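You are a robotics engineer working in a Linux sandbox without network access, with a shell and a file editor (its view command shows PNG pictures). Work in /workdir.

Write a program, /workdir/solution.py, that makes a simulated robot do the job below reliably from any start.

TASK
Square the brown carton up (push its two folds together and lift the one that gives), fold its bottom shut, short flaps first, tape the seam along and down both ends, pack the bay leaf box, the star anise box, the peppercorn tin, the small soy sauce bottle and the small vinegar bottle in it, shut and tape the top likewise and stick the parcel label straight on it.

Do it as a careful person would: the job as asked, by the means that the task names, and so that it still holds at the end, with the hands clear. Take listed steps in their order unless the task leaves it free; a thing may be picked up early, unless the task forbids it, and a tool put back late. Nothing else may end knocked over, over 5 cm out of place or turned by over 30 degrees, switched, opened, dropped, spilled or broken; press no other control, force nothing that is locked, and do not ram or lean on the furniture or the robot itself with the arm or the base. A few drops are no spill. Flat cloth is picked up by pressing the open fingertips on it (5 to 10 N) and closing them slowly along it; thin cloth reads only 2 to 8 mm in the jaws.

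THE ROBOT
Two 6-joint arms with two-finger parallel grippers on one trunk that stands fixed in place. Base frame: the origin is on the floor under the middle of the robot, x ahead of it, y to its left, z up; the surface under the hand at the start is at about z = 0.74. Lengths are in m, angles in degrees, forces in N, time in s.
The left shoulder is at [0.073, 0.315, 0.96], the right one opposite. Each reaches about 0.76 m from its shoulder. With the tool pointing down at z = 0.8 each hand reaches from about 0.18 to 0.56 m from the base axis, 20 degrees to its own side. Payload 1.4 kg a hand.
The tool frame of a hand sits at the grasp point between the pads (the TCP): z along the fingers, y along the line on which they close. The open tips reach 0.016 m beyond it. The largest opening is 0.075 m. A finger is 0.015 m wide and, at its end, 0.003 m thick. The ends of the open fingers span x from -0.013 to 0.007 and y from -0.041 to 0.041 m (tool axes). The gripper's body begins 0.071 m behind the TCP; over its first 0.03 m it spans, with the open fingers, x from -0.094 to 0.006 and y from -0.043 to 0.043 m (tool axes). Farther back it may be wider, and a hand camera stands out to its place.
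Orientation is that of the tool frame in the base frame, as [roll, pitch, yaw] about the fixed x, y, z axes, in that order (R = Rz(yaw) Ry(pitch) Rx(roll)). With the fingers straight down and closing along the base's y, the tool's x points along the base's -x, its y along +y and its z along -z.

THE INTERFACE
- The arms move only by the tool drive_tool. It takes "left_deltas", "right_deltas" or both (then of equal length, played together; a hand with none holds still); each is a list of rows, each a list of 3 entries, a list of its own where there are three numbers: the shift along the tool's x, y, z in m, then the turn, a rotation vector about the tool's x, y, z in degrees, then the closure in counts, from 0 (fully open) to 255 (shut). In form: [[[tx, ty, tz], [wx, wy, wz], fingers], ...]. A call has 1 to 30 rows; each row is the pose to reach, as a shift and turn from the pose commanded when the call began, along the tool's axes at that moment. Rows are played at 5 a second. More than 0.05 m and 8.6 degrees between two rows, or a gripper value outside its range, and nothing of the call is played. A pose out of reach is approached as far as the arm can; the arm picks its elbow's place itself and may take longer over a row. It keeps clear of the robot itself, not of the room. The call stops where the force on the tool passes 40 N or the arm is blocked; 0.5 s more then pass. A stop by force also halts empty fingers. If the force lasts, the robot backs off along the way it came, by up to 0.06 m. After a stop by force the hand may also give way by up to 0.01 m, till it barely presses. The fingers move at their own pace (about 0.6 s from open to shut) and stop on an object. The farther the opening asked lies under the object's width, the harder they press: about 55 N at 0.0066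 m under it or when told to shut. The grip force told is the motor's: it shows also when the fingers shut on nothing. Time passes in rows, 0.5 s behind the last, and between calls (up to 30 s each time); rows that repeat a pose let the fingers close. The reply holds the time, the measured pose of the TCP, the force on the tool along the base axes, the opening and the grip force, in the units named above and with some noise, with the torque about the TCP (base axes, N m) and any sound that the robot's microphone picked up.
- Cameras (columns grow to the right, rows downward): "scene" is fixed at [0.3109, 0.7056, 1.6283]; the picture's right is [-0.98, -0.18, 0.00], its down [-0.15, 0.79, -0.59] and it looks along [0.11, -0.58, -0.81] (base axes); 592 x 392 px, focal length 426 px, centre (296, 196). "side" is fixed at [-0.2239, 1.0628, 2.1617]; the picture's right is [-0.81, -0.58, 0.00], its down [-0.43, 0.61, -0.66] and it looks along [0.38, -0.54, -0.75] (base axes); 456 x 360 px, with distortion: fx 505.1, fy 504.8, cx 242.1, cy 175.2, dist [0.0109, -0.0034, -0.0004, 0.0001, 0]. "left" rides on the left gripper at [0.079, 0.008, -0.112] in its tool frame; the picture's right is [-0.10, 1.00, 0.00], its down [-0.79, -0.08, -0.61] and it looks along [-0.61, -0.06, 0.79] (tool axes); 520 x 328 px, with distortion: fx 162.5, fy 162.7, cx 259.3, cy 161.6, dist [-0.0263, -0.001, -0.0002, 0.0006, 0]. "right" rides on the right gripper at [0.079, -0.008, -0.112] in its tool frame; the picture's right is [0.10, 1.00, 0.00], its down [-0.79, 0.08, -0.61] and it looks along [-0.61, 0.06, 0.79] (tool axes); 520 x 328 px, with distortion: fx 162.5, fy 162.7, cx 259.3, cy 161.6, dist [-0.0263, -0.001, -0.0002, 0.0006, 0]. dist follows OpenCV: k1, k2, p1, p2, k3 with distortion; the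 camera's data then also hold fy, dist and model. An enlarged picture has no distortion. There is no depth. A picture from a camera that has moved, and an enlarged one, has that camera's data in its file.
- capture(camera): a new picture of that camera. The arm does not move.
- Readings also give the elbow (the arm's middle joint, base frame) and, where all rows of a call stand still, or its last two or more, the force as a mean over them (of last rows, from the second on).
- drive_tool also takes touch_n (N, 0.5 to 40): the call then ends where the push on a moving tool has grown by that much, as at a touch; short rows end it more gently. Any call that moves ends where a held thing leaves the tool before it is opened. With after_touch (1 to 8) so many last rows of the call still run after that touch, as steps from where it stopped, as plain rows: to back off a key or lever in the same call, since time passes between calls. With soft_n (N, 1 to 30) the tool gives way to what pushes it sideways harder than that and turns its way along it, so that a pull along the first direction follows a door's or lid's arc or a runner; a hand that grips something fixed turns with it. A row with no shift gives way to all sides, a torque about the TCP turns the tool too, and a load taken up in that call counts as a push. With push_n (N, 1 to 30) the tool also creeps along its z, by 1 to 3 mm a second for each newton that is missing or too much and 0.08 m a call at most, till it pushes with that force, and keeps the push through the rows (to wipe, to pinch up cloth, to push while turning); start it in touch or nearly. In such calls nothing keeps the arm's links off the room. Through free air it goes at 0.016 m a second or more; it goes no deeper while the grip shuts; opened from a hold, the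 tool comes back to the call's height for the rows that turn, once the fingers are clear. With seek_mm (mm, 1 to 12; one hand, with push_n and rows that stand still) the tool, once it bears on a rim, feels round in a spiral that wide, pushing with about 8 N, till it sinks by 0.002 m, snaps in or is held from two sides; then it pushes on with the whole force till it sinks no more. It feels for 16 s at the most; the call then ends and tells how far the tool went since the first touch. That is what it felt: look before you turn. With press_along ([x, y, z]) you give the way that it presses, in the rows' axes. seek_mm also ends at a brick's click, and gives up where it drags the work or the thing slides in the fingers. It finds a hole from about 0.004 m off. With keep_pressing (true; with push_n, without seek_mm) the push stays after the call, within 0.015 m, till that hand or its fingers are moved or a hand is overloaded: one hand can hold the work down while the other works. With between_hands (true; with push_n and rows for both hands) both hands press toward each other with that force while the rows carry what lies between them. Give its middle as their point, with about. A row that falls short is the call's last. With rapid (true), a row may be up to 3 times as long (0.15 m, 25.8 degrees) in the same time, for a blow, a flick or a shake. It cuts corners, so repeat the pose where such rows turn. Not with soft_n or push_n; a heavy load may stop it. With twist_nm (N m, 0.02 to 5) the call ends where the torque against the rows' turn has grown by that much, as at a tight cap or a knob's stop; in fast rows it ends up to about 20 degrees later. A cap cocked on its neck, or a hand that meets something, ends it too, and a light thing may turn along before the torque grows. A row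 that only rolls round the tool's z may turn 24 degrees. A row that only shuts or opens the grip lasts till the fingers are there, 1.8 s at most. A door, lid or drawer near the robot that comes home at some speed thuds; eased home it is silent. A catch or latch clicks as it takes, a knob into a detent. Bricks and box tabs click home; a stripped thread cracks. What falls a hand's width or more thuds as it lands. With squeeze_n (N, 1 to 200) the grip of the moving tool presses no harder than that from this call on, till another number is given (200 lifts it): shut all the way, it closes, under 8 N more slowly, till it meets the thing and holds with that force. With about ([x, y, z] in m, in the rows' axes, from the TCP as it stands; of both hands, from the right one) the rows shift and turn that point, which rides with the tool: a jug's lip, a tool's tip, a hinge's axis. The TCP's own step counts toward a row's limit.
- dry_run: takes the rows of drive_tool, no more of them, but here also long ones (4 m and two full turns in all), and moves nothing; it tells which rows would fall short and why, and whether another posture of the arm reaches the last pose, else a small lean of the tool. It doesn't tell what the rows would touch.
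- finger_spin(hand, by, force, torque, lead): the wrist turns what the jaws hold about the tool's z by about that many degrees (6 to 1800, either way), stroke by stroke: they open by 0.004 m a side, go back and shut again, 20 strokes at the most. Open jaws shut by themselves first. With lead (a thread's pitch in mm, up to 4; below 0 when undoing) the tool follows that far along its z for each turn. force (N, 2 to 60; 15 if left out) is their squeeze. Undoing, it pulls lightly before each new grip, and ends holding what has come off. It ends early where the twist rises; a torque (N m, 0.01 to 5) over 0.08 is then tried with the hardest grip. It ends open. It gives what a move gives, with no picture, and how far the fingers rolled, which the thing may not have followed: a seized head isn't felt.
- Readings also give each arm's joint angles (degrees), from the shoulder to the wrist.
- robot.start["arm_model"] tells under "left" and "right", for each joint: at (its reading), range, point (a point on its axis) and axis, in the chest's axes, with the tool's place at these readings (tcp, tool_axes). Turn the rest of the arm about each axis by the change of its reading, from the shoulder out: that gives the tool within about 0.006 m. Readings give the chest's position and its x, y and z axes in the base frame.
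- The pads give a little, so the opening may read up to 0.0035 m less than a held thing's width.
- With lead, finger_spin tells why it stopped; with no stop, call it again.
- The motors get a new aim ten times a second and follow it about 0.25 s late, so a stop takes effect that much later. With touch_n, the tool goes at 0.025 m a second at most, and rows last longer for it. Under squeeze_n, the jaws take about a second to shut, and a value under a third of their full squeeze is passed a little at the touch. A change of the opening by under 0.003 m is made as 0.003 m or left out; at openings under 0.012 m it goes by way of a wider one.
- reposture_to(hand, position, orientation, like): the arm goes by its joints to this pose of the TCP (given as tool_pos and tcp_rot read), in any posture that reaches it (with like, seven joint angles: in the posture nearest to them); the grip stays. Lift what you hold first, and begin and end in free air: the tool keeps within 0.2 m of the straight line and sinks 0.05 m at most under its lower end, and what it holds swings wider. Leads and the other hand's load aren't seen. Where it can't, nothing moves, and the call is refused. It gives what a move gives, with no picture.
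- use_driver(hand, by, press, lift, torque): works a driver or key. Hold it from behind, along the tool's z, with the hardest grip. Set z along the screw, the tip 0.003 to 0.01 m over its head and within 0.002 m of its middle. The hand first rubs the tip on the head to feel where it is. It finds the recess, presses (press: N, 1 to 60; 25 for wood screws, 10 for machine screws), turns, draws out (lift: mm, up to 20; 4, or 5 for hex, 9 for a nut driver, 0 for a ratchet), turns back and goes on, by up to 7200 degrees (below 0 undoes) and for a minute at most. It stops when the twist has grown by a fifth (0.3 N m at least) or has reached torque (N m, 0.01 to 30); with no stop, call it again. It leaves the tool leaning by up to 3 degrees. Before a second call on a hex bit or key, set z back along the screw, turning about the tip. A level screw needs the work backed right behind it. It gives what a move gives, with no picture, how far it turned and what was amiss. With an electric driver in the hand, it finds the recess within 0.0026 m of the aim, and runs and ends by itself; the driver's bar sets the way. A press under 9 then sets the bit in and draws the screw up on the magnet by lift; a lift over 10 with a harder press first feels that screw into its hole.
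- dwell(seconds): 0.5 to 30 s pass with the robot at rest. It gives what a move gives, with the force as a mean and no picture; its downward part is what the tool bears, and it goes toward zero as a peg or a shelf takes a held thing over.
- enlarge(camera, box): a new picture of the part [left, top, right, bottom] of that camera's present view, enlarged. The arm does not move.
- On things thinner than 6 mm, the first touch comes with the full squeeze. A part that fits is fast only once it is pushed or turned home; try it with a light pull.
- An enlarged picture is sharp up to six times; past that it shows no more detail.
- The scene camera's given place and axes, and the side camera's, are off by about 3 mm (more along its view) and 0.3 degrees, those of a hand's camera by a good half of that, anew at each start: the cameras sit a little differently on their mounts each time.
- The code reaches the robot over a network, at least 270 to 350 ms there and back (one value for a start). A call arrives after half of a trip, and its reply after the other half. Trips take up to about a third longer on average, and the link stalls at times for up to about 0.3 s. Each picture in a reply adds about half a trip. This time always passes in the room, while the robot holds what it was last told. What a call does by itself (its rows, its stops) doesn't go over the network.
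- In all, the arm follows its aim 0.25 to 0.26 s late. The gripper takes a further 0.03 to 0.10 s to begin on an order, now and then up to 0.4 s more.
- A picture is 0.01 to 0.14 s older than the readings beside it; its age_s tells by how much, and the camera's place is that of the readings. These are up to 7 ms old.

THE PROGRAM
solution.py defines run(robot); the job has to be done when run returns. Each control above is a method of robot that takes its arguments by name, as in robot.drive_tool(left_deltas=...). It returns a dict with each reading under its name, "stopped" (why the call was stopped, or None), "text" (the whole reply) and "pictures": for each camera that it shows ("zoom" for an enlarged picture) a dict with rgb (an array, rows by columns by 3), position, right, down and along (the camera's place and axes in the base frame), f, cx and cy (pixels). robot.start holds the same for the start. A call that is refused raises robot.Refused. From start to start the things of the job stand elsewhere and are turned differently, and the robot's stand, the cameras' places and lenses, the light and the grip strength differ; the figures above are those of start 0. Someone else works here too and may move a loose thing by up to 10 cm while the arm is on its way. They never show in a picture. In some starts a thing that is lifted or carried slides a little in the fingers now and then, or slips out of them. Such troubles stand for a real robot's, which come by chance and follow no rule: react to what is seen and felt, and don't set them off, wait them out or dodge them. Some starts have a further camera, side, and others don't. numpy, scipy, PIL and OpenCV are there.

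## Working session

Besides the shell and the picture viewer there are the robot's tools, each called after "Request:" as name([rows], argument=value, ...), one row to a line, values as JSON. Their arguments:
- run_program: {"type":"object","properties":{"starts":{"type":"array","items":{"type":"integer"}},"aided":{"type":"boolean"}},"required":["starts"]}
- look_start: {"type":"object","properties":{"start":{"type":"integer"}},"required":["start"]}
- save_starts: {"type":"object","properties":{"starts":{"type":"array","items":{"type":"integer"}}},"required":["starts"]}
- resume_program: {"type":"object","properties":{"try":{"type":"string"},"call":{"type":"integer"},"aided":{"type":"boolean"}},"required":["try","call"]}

Start 0 reads:
time_s: 0.0
left_tool_pos: [0.2067, 0.5169, 0.9843]
left_tcp_rot: [179.3, -0.1, -179.9]
left_contact_force: [-1.7, 0.1, -0.2]
left_wrist_torque: [0.0, 0.0, 0.0]
left_grip_width: 0.0751
left_finger_force: 0.0
left_joint angles: [-48.4, 3.2, 0.0, 100.3, 76.0, 90.5, -48.3]
left_elbow: [0.0831, 0.326, 1.2241]
right_tool_pos: [0.2993, -0.3963, 0.9845]
right_tcp_rot: [-179.4, -0.6, 179.9]
right_contact_force: [0.0, -0.2, -0.4]
right_wrist_torque: [-0.04, -0.01, 0.0]
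right_grip_width: 0.0751
right_finger_force: 0.1
right_joint angles: [-18.4, 6.3, 0.0, 97.1, 77.0, 90.8, -18.3]
right_elbow: [0.1061, -0.3149, 1.2222]
chest position: [0.0001, -0.0, 0.9601]
chest axes: [[1.0, 0.0, 0.0], [0.0, 1.0, 0.0], [0.0, 0.0, 1.0]]
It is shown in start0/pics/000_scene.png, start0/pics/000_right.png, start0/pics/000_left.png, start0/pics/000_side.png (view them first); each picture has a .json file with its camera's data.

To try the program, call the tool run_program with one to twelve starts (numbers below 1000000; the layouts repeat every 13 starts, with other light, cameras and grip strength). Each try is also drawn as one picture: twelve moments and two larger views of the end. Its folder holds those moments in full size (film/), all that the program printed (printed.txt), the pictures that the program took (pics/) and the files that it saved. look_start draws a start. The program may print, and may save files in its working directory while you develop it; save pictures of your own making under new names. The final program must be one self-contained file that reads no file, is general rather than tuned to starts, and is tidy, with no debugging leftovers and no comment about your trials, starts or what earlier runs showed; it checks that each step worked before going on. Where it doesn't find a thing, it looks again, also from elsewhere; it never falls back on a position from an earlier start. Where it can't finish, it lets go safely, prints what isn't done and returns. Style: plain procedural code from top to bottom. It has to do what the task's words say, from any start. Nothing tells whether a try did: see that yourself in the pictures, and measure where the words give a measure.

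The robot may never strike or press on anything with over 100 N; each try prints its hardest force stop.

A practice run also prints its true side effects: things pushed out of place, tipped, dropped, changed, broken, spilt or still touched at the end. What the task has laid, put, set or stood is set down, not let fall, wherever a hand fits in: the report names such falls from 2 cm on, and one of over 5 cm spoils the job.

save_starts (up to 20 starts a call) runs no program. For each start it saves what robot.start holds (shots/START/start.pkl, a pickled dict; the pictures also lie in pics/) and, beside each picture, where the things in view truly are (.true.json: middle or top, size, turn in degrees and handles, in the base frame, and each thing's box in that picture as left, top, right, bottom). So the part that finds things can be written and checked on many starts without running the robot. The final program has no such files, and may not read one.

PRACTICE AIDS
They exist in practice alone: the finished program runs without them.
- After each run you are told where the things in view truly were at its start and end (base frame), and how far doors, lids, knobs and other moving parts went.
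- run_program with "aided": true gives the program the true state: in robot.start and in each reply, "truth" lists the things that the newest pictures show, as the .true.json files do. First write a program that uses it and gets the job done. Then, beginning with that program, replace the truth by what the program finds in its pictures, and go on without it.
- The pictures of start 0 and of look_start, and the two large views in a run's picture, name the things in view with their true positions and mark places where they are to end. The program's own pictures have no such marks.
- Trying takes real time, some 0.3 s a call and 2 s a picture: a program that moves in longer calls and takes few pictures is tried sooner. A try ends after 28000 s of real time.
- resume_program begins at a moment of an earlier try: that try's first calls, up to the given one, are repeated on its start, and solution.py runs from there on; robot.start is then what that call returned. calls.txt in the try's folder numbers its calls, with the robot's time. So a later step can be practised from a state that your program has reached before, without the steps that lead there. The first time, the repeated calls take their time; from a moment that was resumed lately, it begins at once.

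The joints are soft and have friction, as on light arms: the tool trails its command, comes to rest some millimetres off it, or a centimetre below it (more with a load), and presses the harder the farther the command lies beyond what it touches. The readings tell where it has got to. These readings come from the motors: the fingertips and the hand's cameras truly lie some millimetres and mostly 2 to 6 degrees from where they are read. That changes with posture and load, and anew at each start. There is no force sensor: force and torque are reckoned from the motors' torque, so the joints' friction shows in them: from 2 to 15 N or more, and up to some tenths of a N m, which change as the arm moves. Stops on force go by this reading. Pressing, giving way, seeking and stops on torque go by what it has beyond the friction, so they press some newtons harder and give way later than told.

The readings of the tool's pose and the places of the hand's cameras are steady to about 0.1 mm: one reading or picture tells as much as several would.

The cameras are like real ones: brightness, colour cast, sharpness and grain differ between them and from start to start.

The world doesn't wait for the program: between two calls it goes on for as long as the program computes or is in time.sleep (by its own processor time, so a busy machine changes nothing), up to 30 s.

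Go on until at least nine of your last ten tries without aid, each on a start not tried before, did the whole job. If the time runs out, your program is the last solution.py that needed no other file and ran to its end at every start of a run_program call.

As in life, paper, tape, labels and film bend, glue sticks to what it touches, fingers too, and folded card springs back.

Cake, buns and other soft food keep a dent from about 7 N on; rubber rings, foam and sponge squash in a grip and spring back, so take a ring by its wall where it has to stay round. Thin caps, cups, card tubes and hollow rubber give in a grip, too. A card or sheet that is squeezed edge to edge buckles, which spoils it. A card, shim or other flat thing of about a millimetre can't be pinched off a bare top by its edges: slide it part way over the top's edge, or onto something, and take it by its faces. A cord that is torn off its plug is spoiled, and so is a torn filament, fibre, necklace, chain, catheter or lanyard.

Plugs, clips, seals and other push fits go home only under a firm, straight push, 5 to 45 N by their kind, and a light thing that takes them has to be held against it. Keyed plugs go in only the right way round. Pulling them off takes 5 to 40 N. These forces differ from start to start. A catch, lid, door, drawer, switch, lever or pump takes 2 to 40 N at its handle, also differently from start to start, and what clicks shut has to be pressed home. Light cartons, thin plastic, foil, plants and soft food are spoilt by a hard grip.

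```bash
cd /workdir && ls -laR . | head -50 && nproc && free -g && python3 -c "import numpy, scipy, cv2, PIL; print(numpy.__version__, scipy.__version__, cv2.__version__, PIL.__version__)"; python3 --version
```

```text
.:
total 16
drwxr-xr-x  4 agent agent 4096 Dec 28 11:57 .
drwxr-xr-x 22 root  root  4096 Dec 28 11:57 ..
drwxr-xr-x  2 agent agent 4096 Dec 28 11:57 pics
drwxr-xr-x  3 agent agent 4096 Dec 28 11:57 start0

./pics:
total 8
drwxr-xr-x 2 agent agent 4096 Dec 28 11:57 .
drwxr-xr-x 4 agent agent 4096 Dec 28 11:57 ..

./start0:
total 12
drwxr-xr-x 3 agent agent 4096 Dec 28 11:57 .
drwxr-xr-x 4 agent agent 4096 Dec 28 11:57 ..
drwxr-xr-x 2 agent agent 4096 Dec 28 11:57 pics

./start0/pics:
total 1176
drwxr-xr-x 2 agent agent   4096 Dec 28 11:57 .
drwxr-xr-x 3 agent agent   4096 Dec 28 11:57 ..
-rw-r--r-- 1 agent agent    276 Jan  1  1970 000_left.json
-rw-r--r-- 1 agent agent 229616 Jan  1  1970 000_left.png
-rw-r--r-- 1 agent agent    278 Jan  1  1970 000_right.json
-rw-r--r-- 1 agent agent 247917 Jan  1  1970 000_right.png
-rw-r--r-- 1 agent agent    198 Jan  1  1970 000_scene.json
-rw-r--r-- 1 agent agent 413041 Jan  1  1970 000_scene.png
-rw-r--r-- 1 agent agent    276 Jan  1  1970 000_side.json
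-rw-r--r-- 1 agent agent 281930 Jan  1  1970 000_side.png
2
               total        used        free      shared  buff/cache   available
Mem:               3           0           3           0           0           3
Swap:              0           0           0
2.3.5 1.16.1 4.12.0 12.3.0
Python 3.13.15
```

View /workdir/start0/pics/000_scene.png

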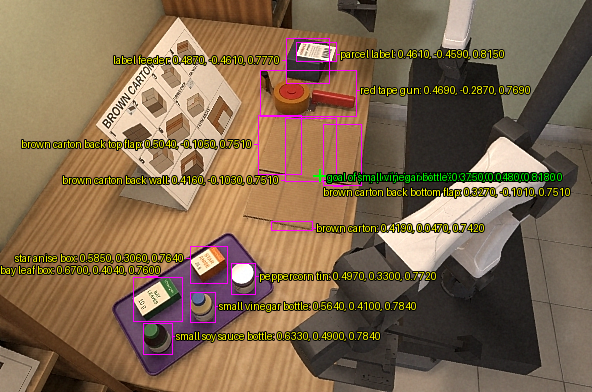

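View /workdir/start0/pics/000_right.png

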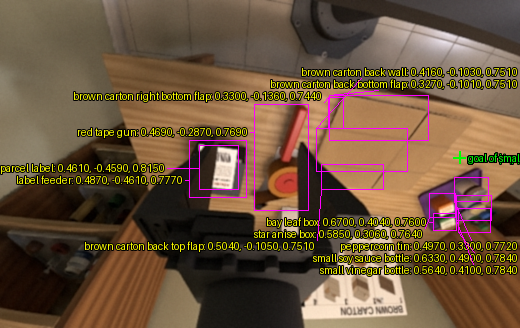

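View /workdir/start0/pics/000_left.png

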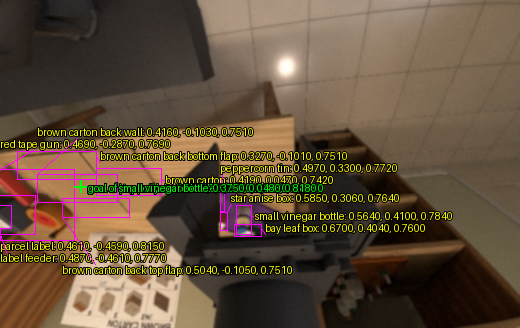

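View /workdir/start0/pics/000_side.png

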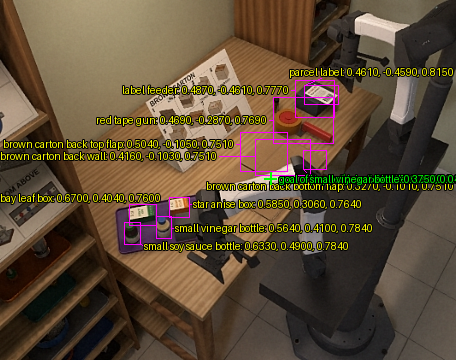

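Request:
save_starts(starts=[0,1,2,3,4,5,6,7,8,9,10,11,12])

```text
shots/0: start.pkl, pics/000_scene.true.json, pics/000_right.true.json, pics/000_left.true.json, pics/000_side.true.json
shots/1: start.pkl, pics/000_scene.true.json, pics/000_right.true.json, pics/000_left.true.json, pics/000_side.true.json
shots/2: start.pkl, pics/000_scene.true.json, pics/000_right.true.json, pics/000_left.true.json, pics/000_side.true.json
shots/3: start.pkl, pics/000_scene.true.json, pics/000_right.true.json, pics/000_left.true.json, pics/000_side.true.json
shots/4: start.pkl, pics/000_scene.true.json, pics/000_right.true.json, pics/000_left.true.json, pics/000_side.true.json
shots/5: start.pkl, pics/000_scene.true.json, pics/000_right.true.json, pics/000_left.true.json, pics/000_side.true.json
shots/6: start.pkl, pics/000_scene.true.json, pics/000_right.true.json, pics/000_left.true.json, pics/000_side.true.json
shots/7: start.pkl, pics/000_scene.true.json, pics/000_right.true.json, pics/000_left.true.json, pics/000_side.true.json
shots/8: start.pkl, pics/000_scene.true.json, pics/000_right.true.json, pics/000_left.true.json, pics/000_side.true.json
shots/9: start.pkl, pics/000_scene.true.json, pics/000_right.true.json, pics/000_left.true.json, pics/000_side.true.json
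shots/10: start.pkl, pics/000_scene.true.json, pics/000_right.true.json, pics/000_left.true.json, pics/000_side.true.json
shots/11: start.pkl, pics/000_scene.true.json, pics/000_right.true.json, pics/000_left.true.json, pics/000_side.true.json
shots/12: start.pkl, pics/000_scene.true.json, pics/000_right.true.json, pics/000_left.true.json, pics/000_side.true.json
```

```bash
cd /workdir && for f in start0/pics/*.json; do echo $f; cat $f; echo; done
```

```text
start0/pics/000_left.json
{"position": [0.1283, 0.523, 1.0973], "right": [0.0947, 0.9955, 0.0131], "down": [0.7879, -0.083, 0.6102], "along": [0.6085, -0.0475, -0.7922], "f": 162.5, "cx": 259.3, "cy": 161.6, "fy": 162.7, "dist": [-0.0263, -0.001, -0.0002, 0.0006, 0], "model": "radial", "age_s": 0.043}
start0/pics/000_right.json
{"position": [0.2219, -0.4029, 1.0976], "right": [-0.0971, 0.9953, -0.0081], "down": [0.7938, 0.0823, 0.6025], "along": [0.6003, 0.0519, -0.798], "f": 162.5, "cx": 259.3, "cy": 161.6, "fy": 162.7, "dist": [-0.0263, -0.001, -0.0002, 0.0006, 0], "model": "radial", "age_s": 0.027}
start0/pics/000_scene.json
{"position": [0.3109, 0.7056, 1.6283], "right": [-0.9831, -0.1831, 0.0], "down": [-0.1474, 0.7914, -0.5933], "along": [0.1086, -0.5833, -0.805], "f": 425.9, "cx": 296.0, "cy": 196.0, "age_s": 0.023}
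start0/pics/000_side.json
{"position": [-0.2239, 1.0628, 2.1617], "right": [-0.8143, -0.5805, 0.0], "down": [-0.4348, 0.61, -0.6625], "along": [0.3845, -0.5395, -0.7491], "f": 505.1, "cx": 242.1, "cy": 175.2, "fy": 504.8, "dist": [0.0109, -0.0034, -0.0004, 0.0001, 0], "model": "radial", "age_s": 0.03}
```

```bash
cd /workdir && ls shots/0 shots/0/pics && cat shots/0/pics/000_scene.true.json && python3 -c "
import pickle
d=pickle.load(open('shots/0/start.pkl','rb'))
for k,v in d.items():
    if k=='pictures':
        for c,p in v.items(): print(c,{a:(b if a!='rgb' else b.shape) for a,b in p.items()})
    else: print(k,':',v)
"
```

```text
shots/0:
pics
start.pkl

shots/0/pics:
000_left.json
000_left.png
000_left.true.json
000_right.json
000_right.png
000_right.true.json
000_scene.json
000_scene.png
000_scene.true.json
000_side.json
000_side.png
000_side.true.json
{"time_s": 0.0, "things": [{"name": "brown carton", "centre": [0.419, 0.047, 0.742], "size": [0.22, 0.101, 0.004], "yaw": -91.0, "tilt": 0, "foot_top_z": [0.74, 0.743], "box": [271, 221, 312, 230]}, {"name": "bay leaf box", "centre": [0.67, 0.404, 0.76], "size": [0.048, 0.085, 0.032], "yaw": 139.0, "tilt": 0, "foot_top_z": [0.744, 0.776], "box": [133, 277, 182, 321]}, {"name": "brown carton inside", "top": [0.375, 0.048, 0.818], "size": [0.208, 0.138], "yaw": -91.0}, {"name": "star anise box", "centre": [0.585, 0.306, 0.764], "size": [0.045, 0.065, 0.04], "yaw": 139.0, "tilt": 0, "foot_top_z": [0.744, 0.784], "box": [190, 246, 227, 283]}, {"name": "peppercorn tin", "centre": [0.497, 0.33, 0.772], "size": [0.05, 0.05, 0.056], "yaw": 139.0, "tilt": 0, "foot_top_z": [0.744, 0.8], "box": [231, 263, 255, 294]}, {"name": "small soy sauce bottle", "centre": [0.633, 0.49, 0.784], "size": [0.044, 0.044, 0.081], "yaw": 139.0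, "tilt": 0, "foot_top_z": [0.744, 0.825], "box": [143, 323, 172, 354]}, {"name": "small vinegar bottle", "centre": [0.564, 0.41, 0.784], "size": [0.044, 0.044, 0.081], "yaw": 139.0, "tilt": 0, "foot_top_z": [0.744, 0.825], "box": [190, 292, 215, 322]}, {"name": "parcel label", "centre": [0.461, -0.459, 0.815], "size": [0.076, 0.114, 0.0], "yaw": -94.0, "tilt": 0, "foot_top_z": [0.814, 0.816], "box": [296, 42, 336, 61]}, {"name": "label feeder", "centre": [0.487, -0.461, 0.777], "size": [0.12, 0.118, 0.075], "yaw": -94.0, "tilt": 0, "foot_top_z": [0.74, 0.815], "box": [286, 38, 329, 83]}, {"name": "red tape gun", "centre": [0.469, -0.287, 0.769], "size": [0.307, 0.125, 0.058], "yaw": -4.0, "tilt": 0, "foot_top_z": [0.74, 0.798], "handles": [[0.375, -0.298, 0.769]], "box": [260, 70, 356, 116]}, {"name": "brown carton right bottom flap", "centre": [0.33, -0.136, 0.744], "handles": [[0.301, -0.111, 0.744]], "moves": "turns", "axis": [0.03, 1.0, -0.03], "pivot": [0.368, -0.137, 0.744], "now": -0.0, "shut_open": [90.0, 0.0]}, {"name": "brown carton back bottom flap", "centre": [0.327, -0.101, 0.751], "handles": [[0.296, -0.135, 0.751]], "moves": "turns", "axis": [-0.03, -1.0, 0.0], "pivot": [0.365, -0.102, 0.751], "now": 0.0, "shut_open": [90.0, 0.0], "box": [323, 124, 361, 185]}, {"name": "brown carton back wall", "centre": [0.416, -0.103, 0.751], "moves": "turns", "axis": [-1.0, 0.03, 0.0], "pivot": [0.413, -0.213, 0.749], "now": 178.0, "shut_open": [90.0, 0.0], "box": [285, 118, 336, 181]}, {"name": "brown carton back top flap", "centre": [0.504, -0.105, 0.751], "handles": [[0.534, -0.106, 0.751]], "moves": "turns", "axis": [0.03, 1.0, 0.0], "pivot": [0.466, -0.104, 0.751], "now": 0.0, "shut_open": [90.0, 0.0], "box": [258, 115, 301, 174]}]}stopped : None
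text : time_s: 0.0
left_tool_pos: [0.2067, 0.5169, 0.9843]
left_tcp_rot: [179.3, -0.1, -179.9]
left_contact_force: [-1.7, 0.1, -0.2]
left_wrist_torque: [0.0, 0.0, 0.0]
left_grip_width: 0.0751
left_finger_force: 0.0
left_joint angles: [-48.4, 3.2, 0.0, 100.3, 76.0, 90.5, -48.3]
left_elbow: [0.0831, 0.326, 1.2241]
right_tool_pos: [0.2993, -0.3963, 0.9845]
right_tcp_rot: [-179.4, -0.6, 179.9]
right_contact_force: [0.0, -0.2, -0.4]
right_wrist_torque: [-0.04, -0.01, 0.0]
right_grip_width: 0.0751
right_finger_force: 0.1
right_joint angles: [-18.4, 6.3, 0.0, 97.1, 77.0, 90.8, -18.3]
right_elbow: [0.1061, -0.3149, 1.2222]
chest position: [0.0001, -0.0, 0.9601]
chest axes: [[1.0, 0.0, 0.0], [0.0, 1.0, 0.0], [0.0, 0.0, 1.0]]
time_s : 0.0
left_tool_pos : [0.2067, 0.5169, 0.9843]
left_tcp_rot : [179.3, -0.1, -179.9]
left_contact_force : [-1.7, 0.1, -0.2]
left_wrist_torque : [0.0, 0.0, 0.0]
left_grip_width : 0.0751
left_finger_force : 0.0
left_joint angles : [-48.4, 3.2, 0.0, 100.3, 76.0, 90.5, -48.3]
left_elbow : [0.0831, 0.326, 1.2241]
right_tool_pos : [0.2993, -0.3963, 0.9845]
right_tcp_rot : [-179.4, -0.6, 179.9]
right_contact_force : [0.0, -0.2, -0.4]
right_wrist_torque : [-0.04, -0.01, 0.0]
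right_grip_width : 0.0751
right_finger_force : 0.1
right_joint angles : [-18.4, 6.3, 0.0, 97.1, 77.0, 90.8, -18.3]
right_elbow : [0.1061, -0.3149, 1.2222]
chest position : [0.0001, -0.0, 0.9601]
chest axes : [[1.0, 0.0, 0.0], [0.0, 1.0, 0.0], [0.0, 0.0, 1.0]]
scene {'position': array([0.3109, 0.7056, 1.6283]), 'right': array([-0.9831, -0.1831,  0.    ]), 'down': array([-0.1474,  0.7914, -0.5933]), 'along': array([ 0.1086, -0.5833, -0.805 ]), 'f': 425.9, 'cx': 296.0, 'cy': 196.0, 'age_s': 0.023, 'rgb': (392, 592, 3)}
right {'position': array([ 0.2219, -0.4029,  1.0976]), 'right': array([-0.0971,  0.9953, -0.0081]), 'down': array([0.7938, 0.0823, 0.6025]), 'along': array([ 0.6003,  0.0519, -0.798 ]), 'f': 162.5, 'cx': 259.3, 'cy': 161.6, 'fy': 162.7, 'dist': array([-0.0263, -0.001 , -0.0002,  0.0006,  0.    ]), 'model': 'radial', 'age_s': 0.027, 'rgb': (328, 520, 3)}
left {'position': array([0.1283, 0.523 , 1.0973]), 'right': array([0.0947, 0.9955, 0.0131]), 'down': array([ 0.7879, -0.083 ,  0.6102]), 'along': array([ 0.6085, -0.0475, -0.7922]), 'f': 162.5, 'cx': 259.3, 'cy': 161.6, 'fy': 162.7, 'dist': array([-0.0263, -0.001 , -0.0002,  0.0006,  0.    ]), 'model': 'radial', 'age_s': 0.043, 'rgb': (328, 520, 3)}
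side {'position': array([-0.2239,  1.0628,  2.1617]), 'right': array([-0.8143, -0.5805,  0.    ]), 'down': array([-0.4348,  0.61  , -0.6625]), 'along': array([ 0.3845, -0.5395, -0.7491]), 'f': 505.1, 'cx': 242.1, 'cy': 175.2, 'fy': 504.8, 'dist': array([ 0.0109, -0.0034, -0.0004,  0.0001,  0.    ]), 'model': 'radial', 'age_s': 0.03, 'rgb': (360, 456, 3)}
arm_model : {'left': {'at': [-48.36, 3.16, 0.0, 100.33, 76.04, 90.49, -48.26], 'range': [[-148.0, 173.0], [-88.0, 118.0], [0.0, 0.0], [2.0, 175.0], [-88.0, 88.0], [2.0, 178.0], [-118.0, 118.0]], 'point': [[0.06, 0.3, -0.0409], [0.0733, 0.3149, 0.0], [0.0733, 0.3149, 0.0], [0.083, 0.3258, 0.2636], [0.2505, 0.5143, 0.2648], [0.2772, 0.5443, 0.1911], [0.2509, 0.5152, 0.1555]], 'axis': [[0.0, 0.0, -1.0], [-0.7474, 0.6644, 0.0], [0.0, 0.0, 0.0], [-0.7474, 0.6644, 0.0], [-0.7474, 0.6644, 0.0], [0.6644, 0.7474, 0.0082], [0.0009, -0.0118, 0.9999]], 'slides': [False, False, False, False, False, False, False], 'tcp': [0.2068, 0.5167, 0.0245], 'tool_axes': [[-1.0, -0.0019, 0.0009], [-0.0019, 0.9999, 0.0118], [-0.0009, 0.0118, -0.9999]]}, 'right': {'at': [-18.36, 6.26, 0.0, 97.1, 77.04, 90.79, -18.29], 'range': [[-148.0, 173.0], [-88.0, 118.0], [0.0, 0.0], [2.0, 175.0], [-88.0, 88.0], [2.0, 178.0], [-118.0, 118.0]], 'point': [[0.06, -0.3, -0.0409], [0.079, -0.3063, 0.0], [0.079, -0.3063, 0.0], [0.1063, -0.3153, 0.2624], [0.3457, -0.3948, 0.2642], [0.3827, -0.4071, 0.1899], [0.3448, -0.395, 0.1549]], 'axis': [[0.0, 0.0, 1.0], [0.315, 0.9491, 0.0], [0.0, 0.0, 0.0], [0.315, 0.9491, 0.0], [0.315, 0.9491, 0.0], [-0.9491, 0.315, 0.007], [-0.011, -0.011, -0.9999]], 'slides': [False, False, False, False, False, False, False], 'tcp': [0.2994, -0.3964, 0.0244], 'tool_axes': [[-0.9999, 0.0012, 0.011], [0.0011, 0.9999, -0.011], [-0.011, -0.011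, -0.9999]]}}
```

View /workdir/shots/0/pics/000_scene.png

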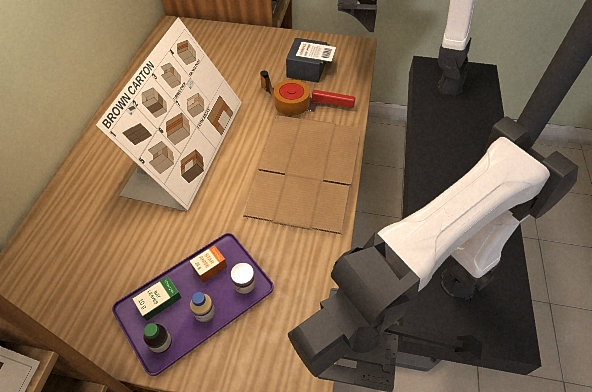

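```bash
cd /workdir && mkdir -p tmp && python3 -c "
import json,glob,cv2,numpy as np
ims=[cv2.imread(f'shots/{i}/pics/000_scene.png') for i in range(13)]
print([i.shape for i in ims])
rows=[np.hstack(ims[i:i+3]) for i in range(0,12,3)]
cv2.imwrite('tmp/all.png',np.vstack(rows))
for i in range(13):
    th={}
    for f in glob.glob(f'shots/{i}/pics/*.true.json'):
        for t in json.load(open(f))['things']: th[t['name']]=t
    print('== start',i, json.load(open(f'shots/{i}/pics/000_scene.json'))['position'])
    for n,t in sorted(th.items()):
        print('  ',n,{k:v for k,v in t.items() if k not in('name','box','tilt','moves','shut_open','foot_top_z')})
" > tmp/all.txt; head -60 tmp/all.txt
cat > solution.py <<'E'
import numpy as np, cv2
def run(robot):
    def z(cam, box, name):
        r = robot.enlarge(camera=cam, box=box)
        p = r['pictures']['zoom']
        print(name, p['rgb'].shape, {k: v for k, v in p.items() if k != 'rgb'})
        cv2.imwrite(name + '.png', p['rgb'][..., ::-1])
    z('scene', [90, 10, 250, 215], 'board')
    z('scene', [110, 100, 210, 200], 'board1')
    z('scene', [140, 30, 245, 140], 'board2')
    z('scene', [250, 55, 365, 125], 'gun')
    z('scene', [270, 25, 350, 90], 'feeder')
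    z('scene', [235, 110, 375, 240], 'carton')
    z('scene', [105, 225, 285, 380], 'tray')
    z('side', [140, 60, 270, 180], 'sboard')
    z('side', [265, 75, 350, 150], 'sgun')
    z('right', [170, 90, 330, 220], 'rgun')
    z('right', [290, 260, 420, 328], 'rboard')
    print(r if 0 else robot.dwell(seconds=0.5)['text'])
E
```

```text
[(392, 592, 3), (392, 592, 3), (392, 592, 3), (392, 592, 3), (392, 592, 3), (392, 592, 3), (392, 592, 3), (392, 592, 3), (392, 592, 3), (392, 592, 3), (392, 592, 3), (392, 592, 3), (392, 592, 3)]
== start 0 [0.3109, 0.7056, 1.6283]
   bay leaf box {'centre': [0.67, 0.404, 0.76], 'size': [0.048, 0.085, 0.032], 'yaw': 139.0}
   brown carton {'centre': [0.419, 0.047, 0.742], 'size': [0.22, 0.101, 0.004], 'yaw': -91.0}
   brown carton back bottom flap {'centre': [0.327, -0.101, 0.751], 'handles': [[0.296, -0.135, 0.751]], 'axis': [-0.03, -1.0, 0.0], 'pivot': [0.365, -0.102, 0.751], 'now': 0.0}
   brown carton back top flap {'centre': [0.504, -0.105, 0.751], 'handles': [[0.534, -0.106, 0.751]], 'axis': [0.03, 1.0, 0.0], 'pivot': [0.466, -0.104, 0.751], 'now': 0.0}
   brown carton back wall {'centre': [0.416, -0.103, 0.751], 'axis': [-1.0, 0.03, 0.0], 'pivot': [0.413, -0.213, 0.749], 'now': 178.0}
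   brown carton inside {'top': [0.375, 0.048, 0.818], 'size': [0.208, 0.138], 'yaw': -91.0}
   brown carton right bottom flap {'centre': [0.33, -0.136, 0.744], 'handles': [[0.301, -0.111, 0.744]], 'axis': [0.03, 1.0, -0.03], 'pivot': [0.368, -0.137, 0.744], 'now': -0.0}
   label feeder {'centre': [0.487, -0.461, 0.777], 'size': [0.12, 0.118, 0.075], 'yaw': -94.0}
   parcel label {'centre': [0.461, -0.459, 0.815], 'size': [0.076, 0.114, 0.0], 'yaw': -94.0}
   peppercorn tin {'centre': [0.497, 0.33, 0.772], 'size': [0.05, 0.05, 0.056], 'yaw': 139.0}
   red tape gun {'centre': [0.469, -0.287, 0.769], 'size': [0.307, 0.125, 0.058], 'yaw': -4.0, 'handles': [[0.375, -0.298, 0.769]]}
   small soy sauce bottle {'centre': [0.633, 0.49, 0.784], 'size': [0.044, 0.044, 0.081], 'yaw': 139.0}
   small vinegar bottle {'centre': [0.564, 0.41, 0.784], 'size': [0.044, 0.044, 0.081], 'yaw': 139.0}
   star anise box {'centre': [0.585, 0.306, 0.764], 'size': [0.045, 0.065, 0.04], 'yaw': 139.0}
== start 1 [0.1292, 0.6314, 1.6565]
   bay leaf box {'centre': [0.564, 0.352, 0.76], 'size': [0.048, 0.085, 0.032], 'yaw': 41.0}
   brown carton {'centre': [0.515, 0.101, 0.742], 'size': [0.22, 0.101, 0.004], 'yaw': -90.0}
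   brown carton back bottom flap {'centre': [0.425, -0.048, 0.751], 'handles': [[0.395, -0.083, 0.751]], 'axis': [-0.01, -1.0, 0.0], 'pivot': [0.463, -0.048, 0.751], 'now': 0.0}
   brown carton back top flap {'centre': [0.603, -0.049, 0.751], 'handles': [[0.633, -0.049, 0.751]], 'axis': [0.01, 1.0, 0.0], 'pivot': [0.565, -0.049, 0.751], 'now': 0.0}
   brown carton back wall {'centre': [0.514, -0.048, 0.751], 'axis': [-1.0, 0.01, 0.0], 'pivot': [0.513, -0.158, 0.749], 'now': 178.0}
   brown carton front bottom flap {'centre': [0.426, 0.102, 0.742], 'handles': [[0.397, 0.138, 0.742]], 'axis': [0.01, 1.0, 0.0], 'pivot': [0.464, 0.102, 0.742], 'now': 0.0}
   brown carton front top flap {'centre': [0.604, 0.101, 0.742], 'handles': [[0.633, 0.101, 0.742]], 'axis': [-0.01, -1.0, 0.0], 'pivot': [0.566, 0.101, 0.742], 'now': 0.0}
   brown carton inside {'top': [0.47, 0.102, 0.818], 'size': [0.208, 0.138], 'yaw': -90.0}
   brown carton left bottom flap {'centre': [0.43, 0.137, 0.748], 'handles': [[0.4, 0.113, 0.749]], 'axis': [-0.01, -1.0, 0.03], 'pivot': [0.468, 0.137, 0.748], 'now': 0.0}
   brown carton left wall {'centre': [0.515, 0.137, 0.748], 'axis': [-1.0, 0.01, 0.0], 'pivot': [0.515, 0.062, 0.749], 'now': 2.0}
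   parcel label {'centre': [0.494, -0.41, 0.815], 'size': [0.076, 0.114, 0.0], 'yaw': -90.0}
   peppercorn tin {'centre': [0.515, 0.535, 0.772], 'size': [0.05, 0.05, 0.056], 'yaw': 41.0}
   red tape gun {'centre': [0.462, -0.25, 0.769], 'size': [0.307, 0.125, 0.058], 'yaw': 9.0, 'handles': [[0.372, -0.281, 0.769]]}
   small soy sauce bottle {'centre': [0.653, 0.377, 0.784], 'size': [0.044, 0.044, 0.081], 'yaw': 41.0}
   small vinegar bottle {'centre': [0.585, 0.456, 0.784], 'size': [0.044, 0.044, 0.081], 'yaw': 41.0}
   star anise box {'centre': [0.479, 0.451, 0.764], 'size': [0.045, 0.065, 0.04], 'yaw': 41.0}
== start 2 [0.2746, 0.8019, 1.5406]
   bay leaf box {'centre': [0.653, 0.414, 0.76], 'size': [0.048, 0.085, 0.032], 'yaw': 132.0}
   brown carton {'centre': [0.51, 0.1, 0.742], 'size': [0.22, 0.101, 0.004], 'yaw': -90.0}
   brown carton back bottom flap {'centre': [0.421, -0.05, 0.751], 'handles': [[0.391, -0.085, 0.751]], 'axis': [0.0, -1.0, 0.0], 'pivot': [0.459, -0.05, 0.751], 'now': 0.0}
   brown carton back top flap {'centre': [0.599, -0.05, 0.751], 'handles': [[0.629, -0.05, 0.751]], 'axis': [0.0, 1.0, 0.0], 'pivot': [0.561, -0.05, 0.751], 'now': 0.0}
   brown carton back wall {'centre': [0.51, -0.05, 0.751], 'axis': [-1.0, 0.0, 0.0], 'pivot': [0.51, -0.16, 0.749], 'now': 178.0}
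   brown carton front bottom flap {'centre': [0.421, 0.1, 0.742], 'handles': [[0.391, 0.136, 0.742]], 'axis': [0.0, 1.0, 0.0], 'pivot': [0.459, 0.1, 0.742], 'now': 0.0}
   brown carton front top flap {'centre': [0.599, 0.1, 0.742], 'handles': [[0.629, 0.1, 0.742]], 'axis': [0.0, -1.0, 0.0], 'pivot': [0.561, 0.1, 0.742], 'now': 0.0}
   brown carton inside {'top': [0.465, 0.1, 0.818], 'size': [0.208, 0.138], 'yaw': -90.0}
   brown carton left bottom flap {'centre': [0.425, 0.135, 0.748], 'handles': [[0.395, 0.111, 0.749]], 'axis': [0.0, -1.0, 0.03], 'pivot': [0.463, 0.135, 0.748], 'now': 0.0}
   brown carton left wall {'centre': [0.51, 0.135, 0.748], 'axis': [-1.0, 0.0, 0.0], 'pivot': [0.51, 0.06, 0.749], 'now': 2.0}
   brown carton right wall {'centre': [0.51, -0.085, 0.744], 'axis': [-1.0, 0.0, 0.0], 'pivot': [0.51, -0.01, 0.743], 'now': 2.0}
   parcel label {'centre': [0.477, -0.403, 0.815], 'size': [0.076, 0.114, 0.0], 'yaw': -99.0}
   peppercorn tin {'centre': [0.472, 0.36, 0.772], 'size': [0.05, 0.05, 0.056], 'yaw': 132.0}
   small soy sauce bottle {'centre': [0.625, 0.503, 0.784], 'size': [0.044, 0.044, 0.081], 'yaw': 132.0}
   small vinegar bottle {'centre': [0.548, 0.433, 0.784], 'size': [0.044, 0.044, 0.081], 'yaw': 132.0}
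   star anise box {'centre': [0.556, 0.327, 0.764], 'size': [0.045, 0.065, 0.04], 'yaw': 132.0}
== start 3 [0.7638, -0.4548, 1.612]
   bay leaf box {'centre': [0.612, 0.527, 0.76], 'size': [0.048, 0.085, 0.032], 'yaw': 118.0}
   brown carton back bottom flap {'centre': [0.321, 0.05, 0.751], 'handles': [[0.291, 0.014, 0.751]], 'axis': [0.0, -1.0, 0.0], 'pivot': [0.359, 0.05, 0.751], 'now': 0.0}
   brown carton back top flap {'centre': [0.499, 0.05, 0.751], 'handles': [[0.529, 0.05, 0.751]], 'axis': [0.0, 1.0, 0.0], 'pivot': [0.461, 0.05, 0.751], 'now': 0.0}
   brown carton back wall {'centre': [0.41, 0.05, 0.751], 'axis': [-1.0, 0.0, 0.0], 'pivot': [0.41, -0.06, 0.749], 'now': 178.0}
   brown carton front bottom flap {'centre': [0.321, 0.2, 0.742], 'handles': [[0.291, 0.236, 0.742]], 'axis': [0.0, 1.0, 0.0], 'pivot': [0.359, 0.2, 0.742], 'now': 0.0}
   brown carton front top flap {'centre': [0.499, 0.2, 0.742], 'handles': [[0.529, 0.2, 0.742]], 'axis': [0.0, -1.0, 0.0], 'pivot': [0.461, 0.2, 0.742], 'now': 0.0}
   brown carton inside {'top': [0.365, 0.2, 0.818], 'size': [0.208, 0.138], 'yaw': -90.0}
   brown carton left bottom flap {'centre': [0.325, 0.235, 0.748], 'handles': [[0.295, 0.211, 0.749]], 'axis': [0.0, -1.0, 0.03], 'pivot': [0.363, 0.235, 0.748], 'now': 0.0}
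   brown carton left top flap {'centre': [0.495, 0.235, 0.748], 'handles': [[0.525, 0.235, 0.748]], 'axis': [0.0, 1.0, -0.03], 'pivot': [0.457, 0.235, 0.748], 'now': 0.0}
```

Request:
run_program(starts=[0], aided=true)

```text
start 0: the program ran to its end; ended at 8 s after 12 calls; force stops 0; side effects: none; picture: runs/002_start0/film.png
truly, at the start (base frame, m): brown carton middle [0.419, 0.047, 0.742], turned -91.0 degrees; bay leaf box middle [0.67, 0.404, 0.76], turned 139.0 degrees; brown carton inside top [0.375, 0.048, 0.818], turned -91.0 degrees; star anise box middle [0.585, 0.306, 0.764], turned 139.0 degrees; peppercorn tin middle [0.497, 0.33, 0.772], turned 139.0 degrees; small soy sauce bottle middle [0.633, 0.49, 0.784], turned 139.0 degrees; small vinegar bottle middle [0.564, 0.41, 0.784], turned 139.0 degrees; parcel label middle [0.461, -0.459, 0.815], turned -94.0 degrees; label feeder middle [0.487, -0.461, 0.777], turned -94.0 degrees; red tape gun middle [0.469, -0.287, 0.769], turned -4.0 degrees; brown carton right bottom flap middle [0.33, -0.136, 0.744], turned to -0.0 degrees (shut 90.0, open 0.0); brown carton back bottom flap middle [0.327, -0.101, 0.751], turned to 0.0 degrees (shut 90.0, open 0.0); brown carton back wall middle [0.416, -0.103, 0.751], turned to 178.0 degrees (shut 90.0, open 0.0); brown carton back top flap middle [0.504, -0.105, 0.751], turned to 0.0 degrees (shut 90.0, open 0.0)
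truly, at the end (base frame, m): brown carton middle [0.419, 0.047, 0.742], turned -91.0 degrees; bay leaf box middle [0.67, 0.404, 0.76], turned 139.0 degrees; brown carton inside top [0.375, 0.048, 0.818], turned -91.0 degrees; star anise box middle [0.585, 0.306, 0.764], turned 139.0 degrees; peppercorn tin middle [0.497, 0.33, 0.772], turned 139.0 degrees; small soy sauce bottle middle [0.633, 0.49, 0.784], turned 139.0 degrees; small vinegar bottle middle [0.564, 0.41, 0.784], turned 139.0 degrees; parcel label middle [0.461, -0.459, 0.815], turned -94.0 degrees; label feeder middle [0.487, -0.461, 0.777], turned -94.0 degrees; red tape gun middle [0.469, -0.287, 0.769], turned -4.0 degrees; brown carton right bottom flap middle [0.33, -0.136, 0.744], turned to -0.0 degrees (shut 90.0, open 0.0); brown carton back bottom flap middle [0.327, -0.101, 0.751], turned to 0.0 degrees (shut 90.0, open 0.0); brown carton back wall middle [0.416, -0.103, 0.751], turned to 178.0 degrees (shut 90.0, open 0.0); brown carton back top flap middle [0.504, -0.105, 0.751], turned to 0.0 degrees (shut 90.0, open 0.0)
truly, parts that move: brown carton right bottom flap turns from 90 (shut) to 0 (open) degrees: -0 at the start, -0 to -0 on the way, -0 at the end; brown carton back bottom flap turns from 90 (shut) to 0 (open) degrees: 0 at the start, 0 to 0 on the way, 0 at the end; brown carton back wall turns from 90 (shut) to 0 (open) degrees: 178 at the start, 178 to 178 on the way, 178 at the end; brown carton back top flap turns from 90 (shut) to 0 (open) degrees: 0 at the start, 0 to 0 on the way, 0 at the end; brown carton right wall turns from 90 (shut) to 0 (open) degrees: 2 at the start, 2 to 2 on the way, 2 at the end
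 -0.1831,  0.    ]), 'down': array([-0.1474,  0.7914, -0.5933]), 'along': array([ 0.1086, -0.5833, -0.805 ]), 'f': 2568.5, 'cx': 211.6, 'cy': 1031.3, 'age_s': 0.036}
carton (392, 592, 3) {'position': array([0.3109, 0.7056, 1.6283]), 'right': array([-0.9831, -0.1831,  0.    ]), 'down': array([-0.1474,  0.7914, -0.5933]), 'along': array([ 0.1086, -0.5833, -0.805 ]), 'f': 1284.3, 'cx': 268.9, 'cy': 259.3, 'age_s': 0.026}
tray (392, 592, 3) {'position': array([0.3109, 0.7056, 1.6283]), 'right': array([-0.9831, -0.1831,  0.    ]), 'down': array([-0.1474,  0.7914, -0.5933]), 'along': array([ 0.1086, -0.5833, -0.805 ]), 'f': 1077.1, 'cx': 551.4, 'cy': -73.3, 'age_s': 0.032}
sboard (360, 456, 3) {'position': array([-0.2239,  1.0628,  2.1617]), 'right': array([-0.8143, -0.5805,  0.    ]), 'down': array([-0.4348,  0.61  , -0.6625]), 'along': array([ 0.3845, -0.5395, -0.7491]), 'f': 1514.8, 'cx': 339.1, 'cy': 345.2, 'age_s': 0.037}
sgun (360, 456, 3) {'position': array([-0.2239,  1.0628,  2.1617]), 'right': array([-0.8143, -0.5805,  0.    ]), 'down': array([-0.4348,  0.61  , -0.6625]), 'along': array([ 0.3845, -0.5395, -0.7491]), 'f': 2421.3, 'cx': -85.4, 'cy': 480.3, 'age_s': 0.04}
rgun (327, 520, 3) {'position': array([ 0.222 , -0.4029,  1.0976]), 'right': array([-0.0974,  0.9953, -0.0084]), 'down': array([0.7938, 0.0827, 0.6024]), 'along': array([ 0.6002,  0.0519, -0.7981]), 'f': 404.4, 'cx': 283.8, 'cy': 180.2, 'age_s': 0.047}
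rboard (327, 520, 3) {'position': array([ 0.222 , -0.4029,  1.0976]), 'right': array([-0.0974,  0.9953, -0.0084]), 'down': array([0.7938, 0.0827, 0.6024]), 'along': array([ 0.6002,  0.0519, -0.7981]), 'f': 600.6, 'cx': -114.6, 'cy': -348.9, 'age_s': 0.027}
time_s: 7.7
left_tool_pos: [0.2068, 0.5169, 0.9843]
left_tcp_rot: [179.3, 0.0, -179.9]
left_contact_force: [-0.2, -0.3, -0.2]
left_mean force: [0.2, 0.03, -0.07]
left_wrist_torque: [0.01, 0.02, -0.01]
left_grip_width: 0.0751
left_finger_force: 0.0
left_joint angles: [-48.4, 3.2, 0.0, 100.3, 76.0, 90.5, -48.3]
left_elbow: [0.0831, 0.326, 1.2241]
right_tool_pos: [0.2993, -0.3963, 0.9845]
right_tcp_rot: [-179.4, -0.6, 179.9]
right_contact_force: [-0.2, 0.1, -1.1]
right_mean force: [0.24, 0.13, -0.11]
right_wrist_torque: [-0.02, -0.01, -0.01]
right_grip_width: 0.0751
right_finger_force: 0.0
right_joint angles: [-18.3, 6.3, 0.0, 97.1, 77.0, 90.8, -18.3]
right_elbow: [0.1061, -0.3149, 1.2222]
chest position: [0.0001, -0.0, 0.9601]
chest axes: [[1.0, 0.0, 0.0], [0.0, 1.0, 0.0], [0.0, 0.0, 1.0]]
```

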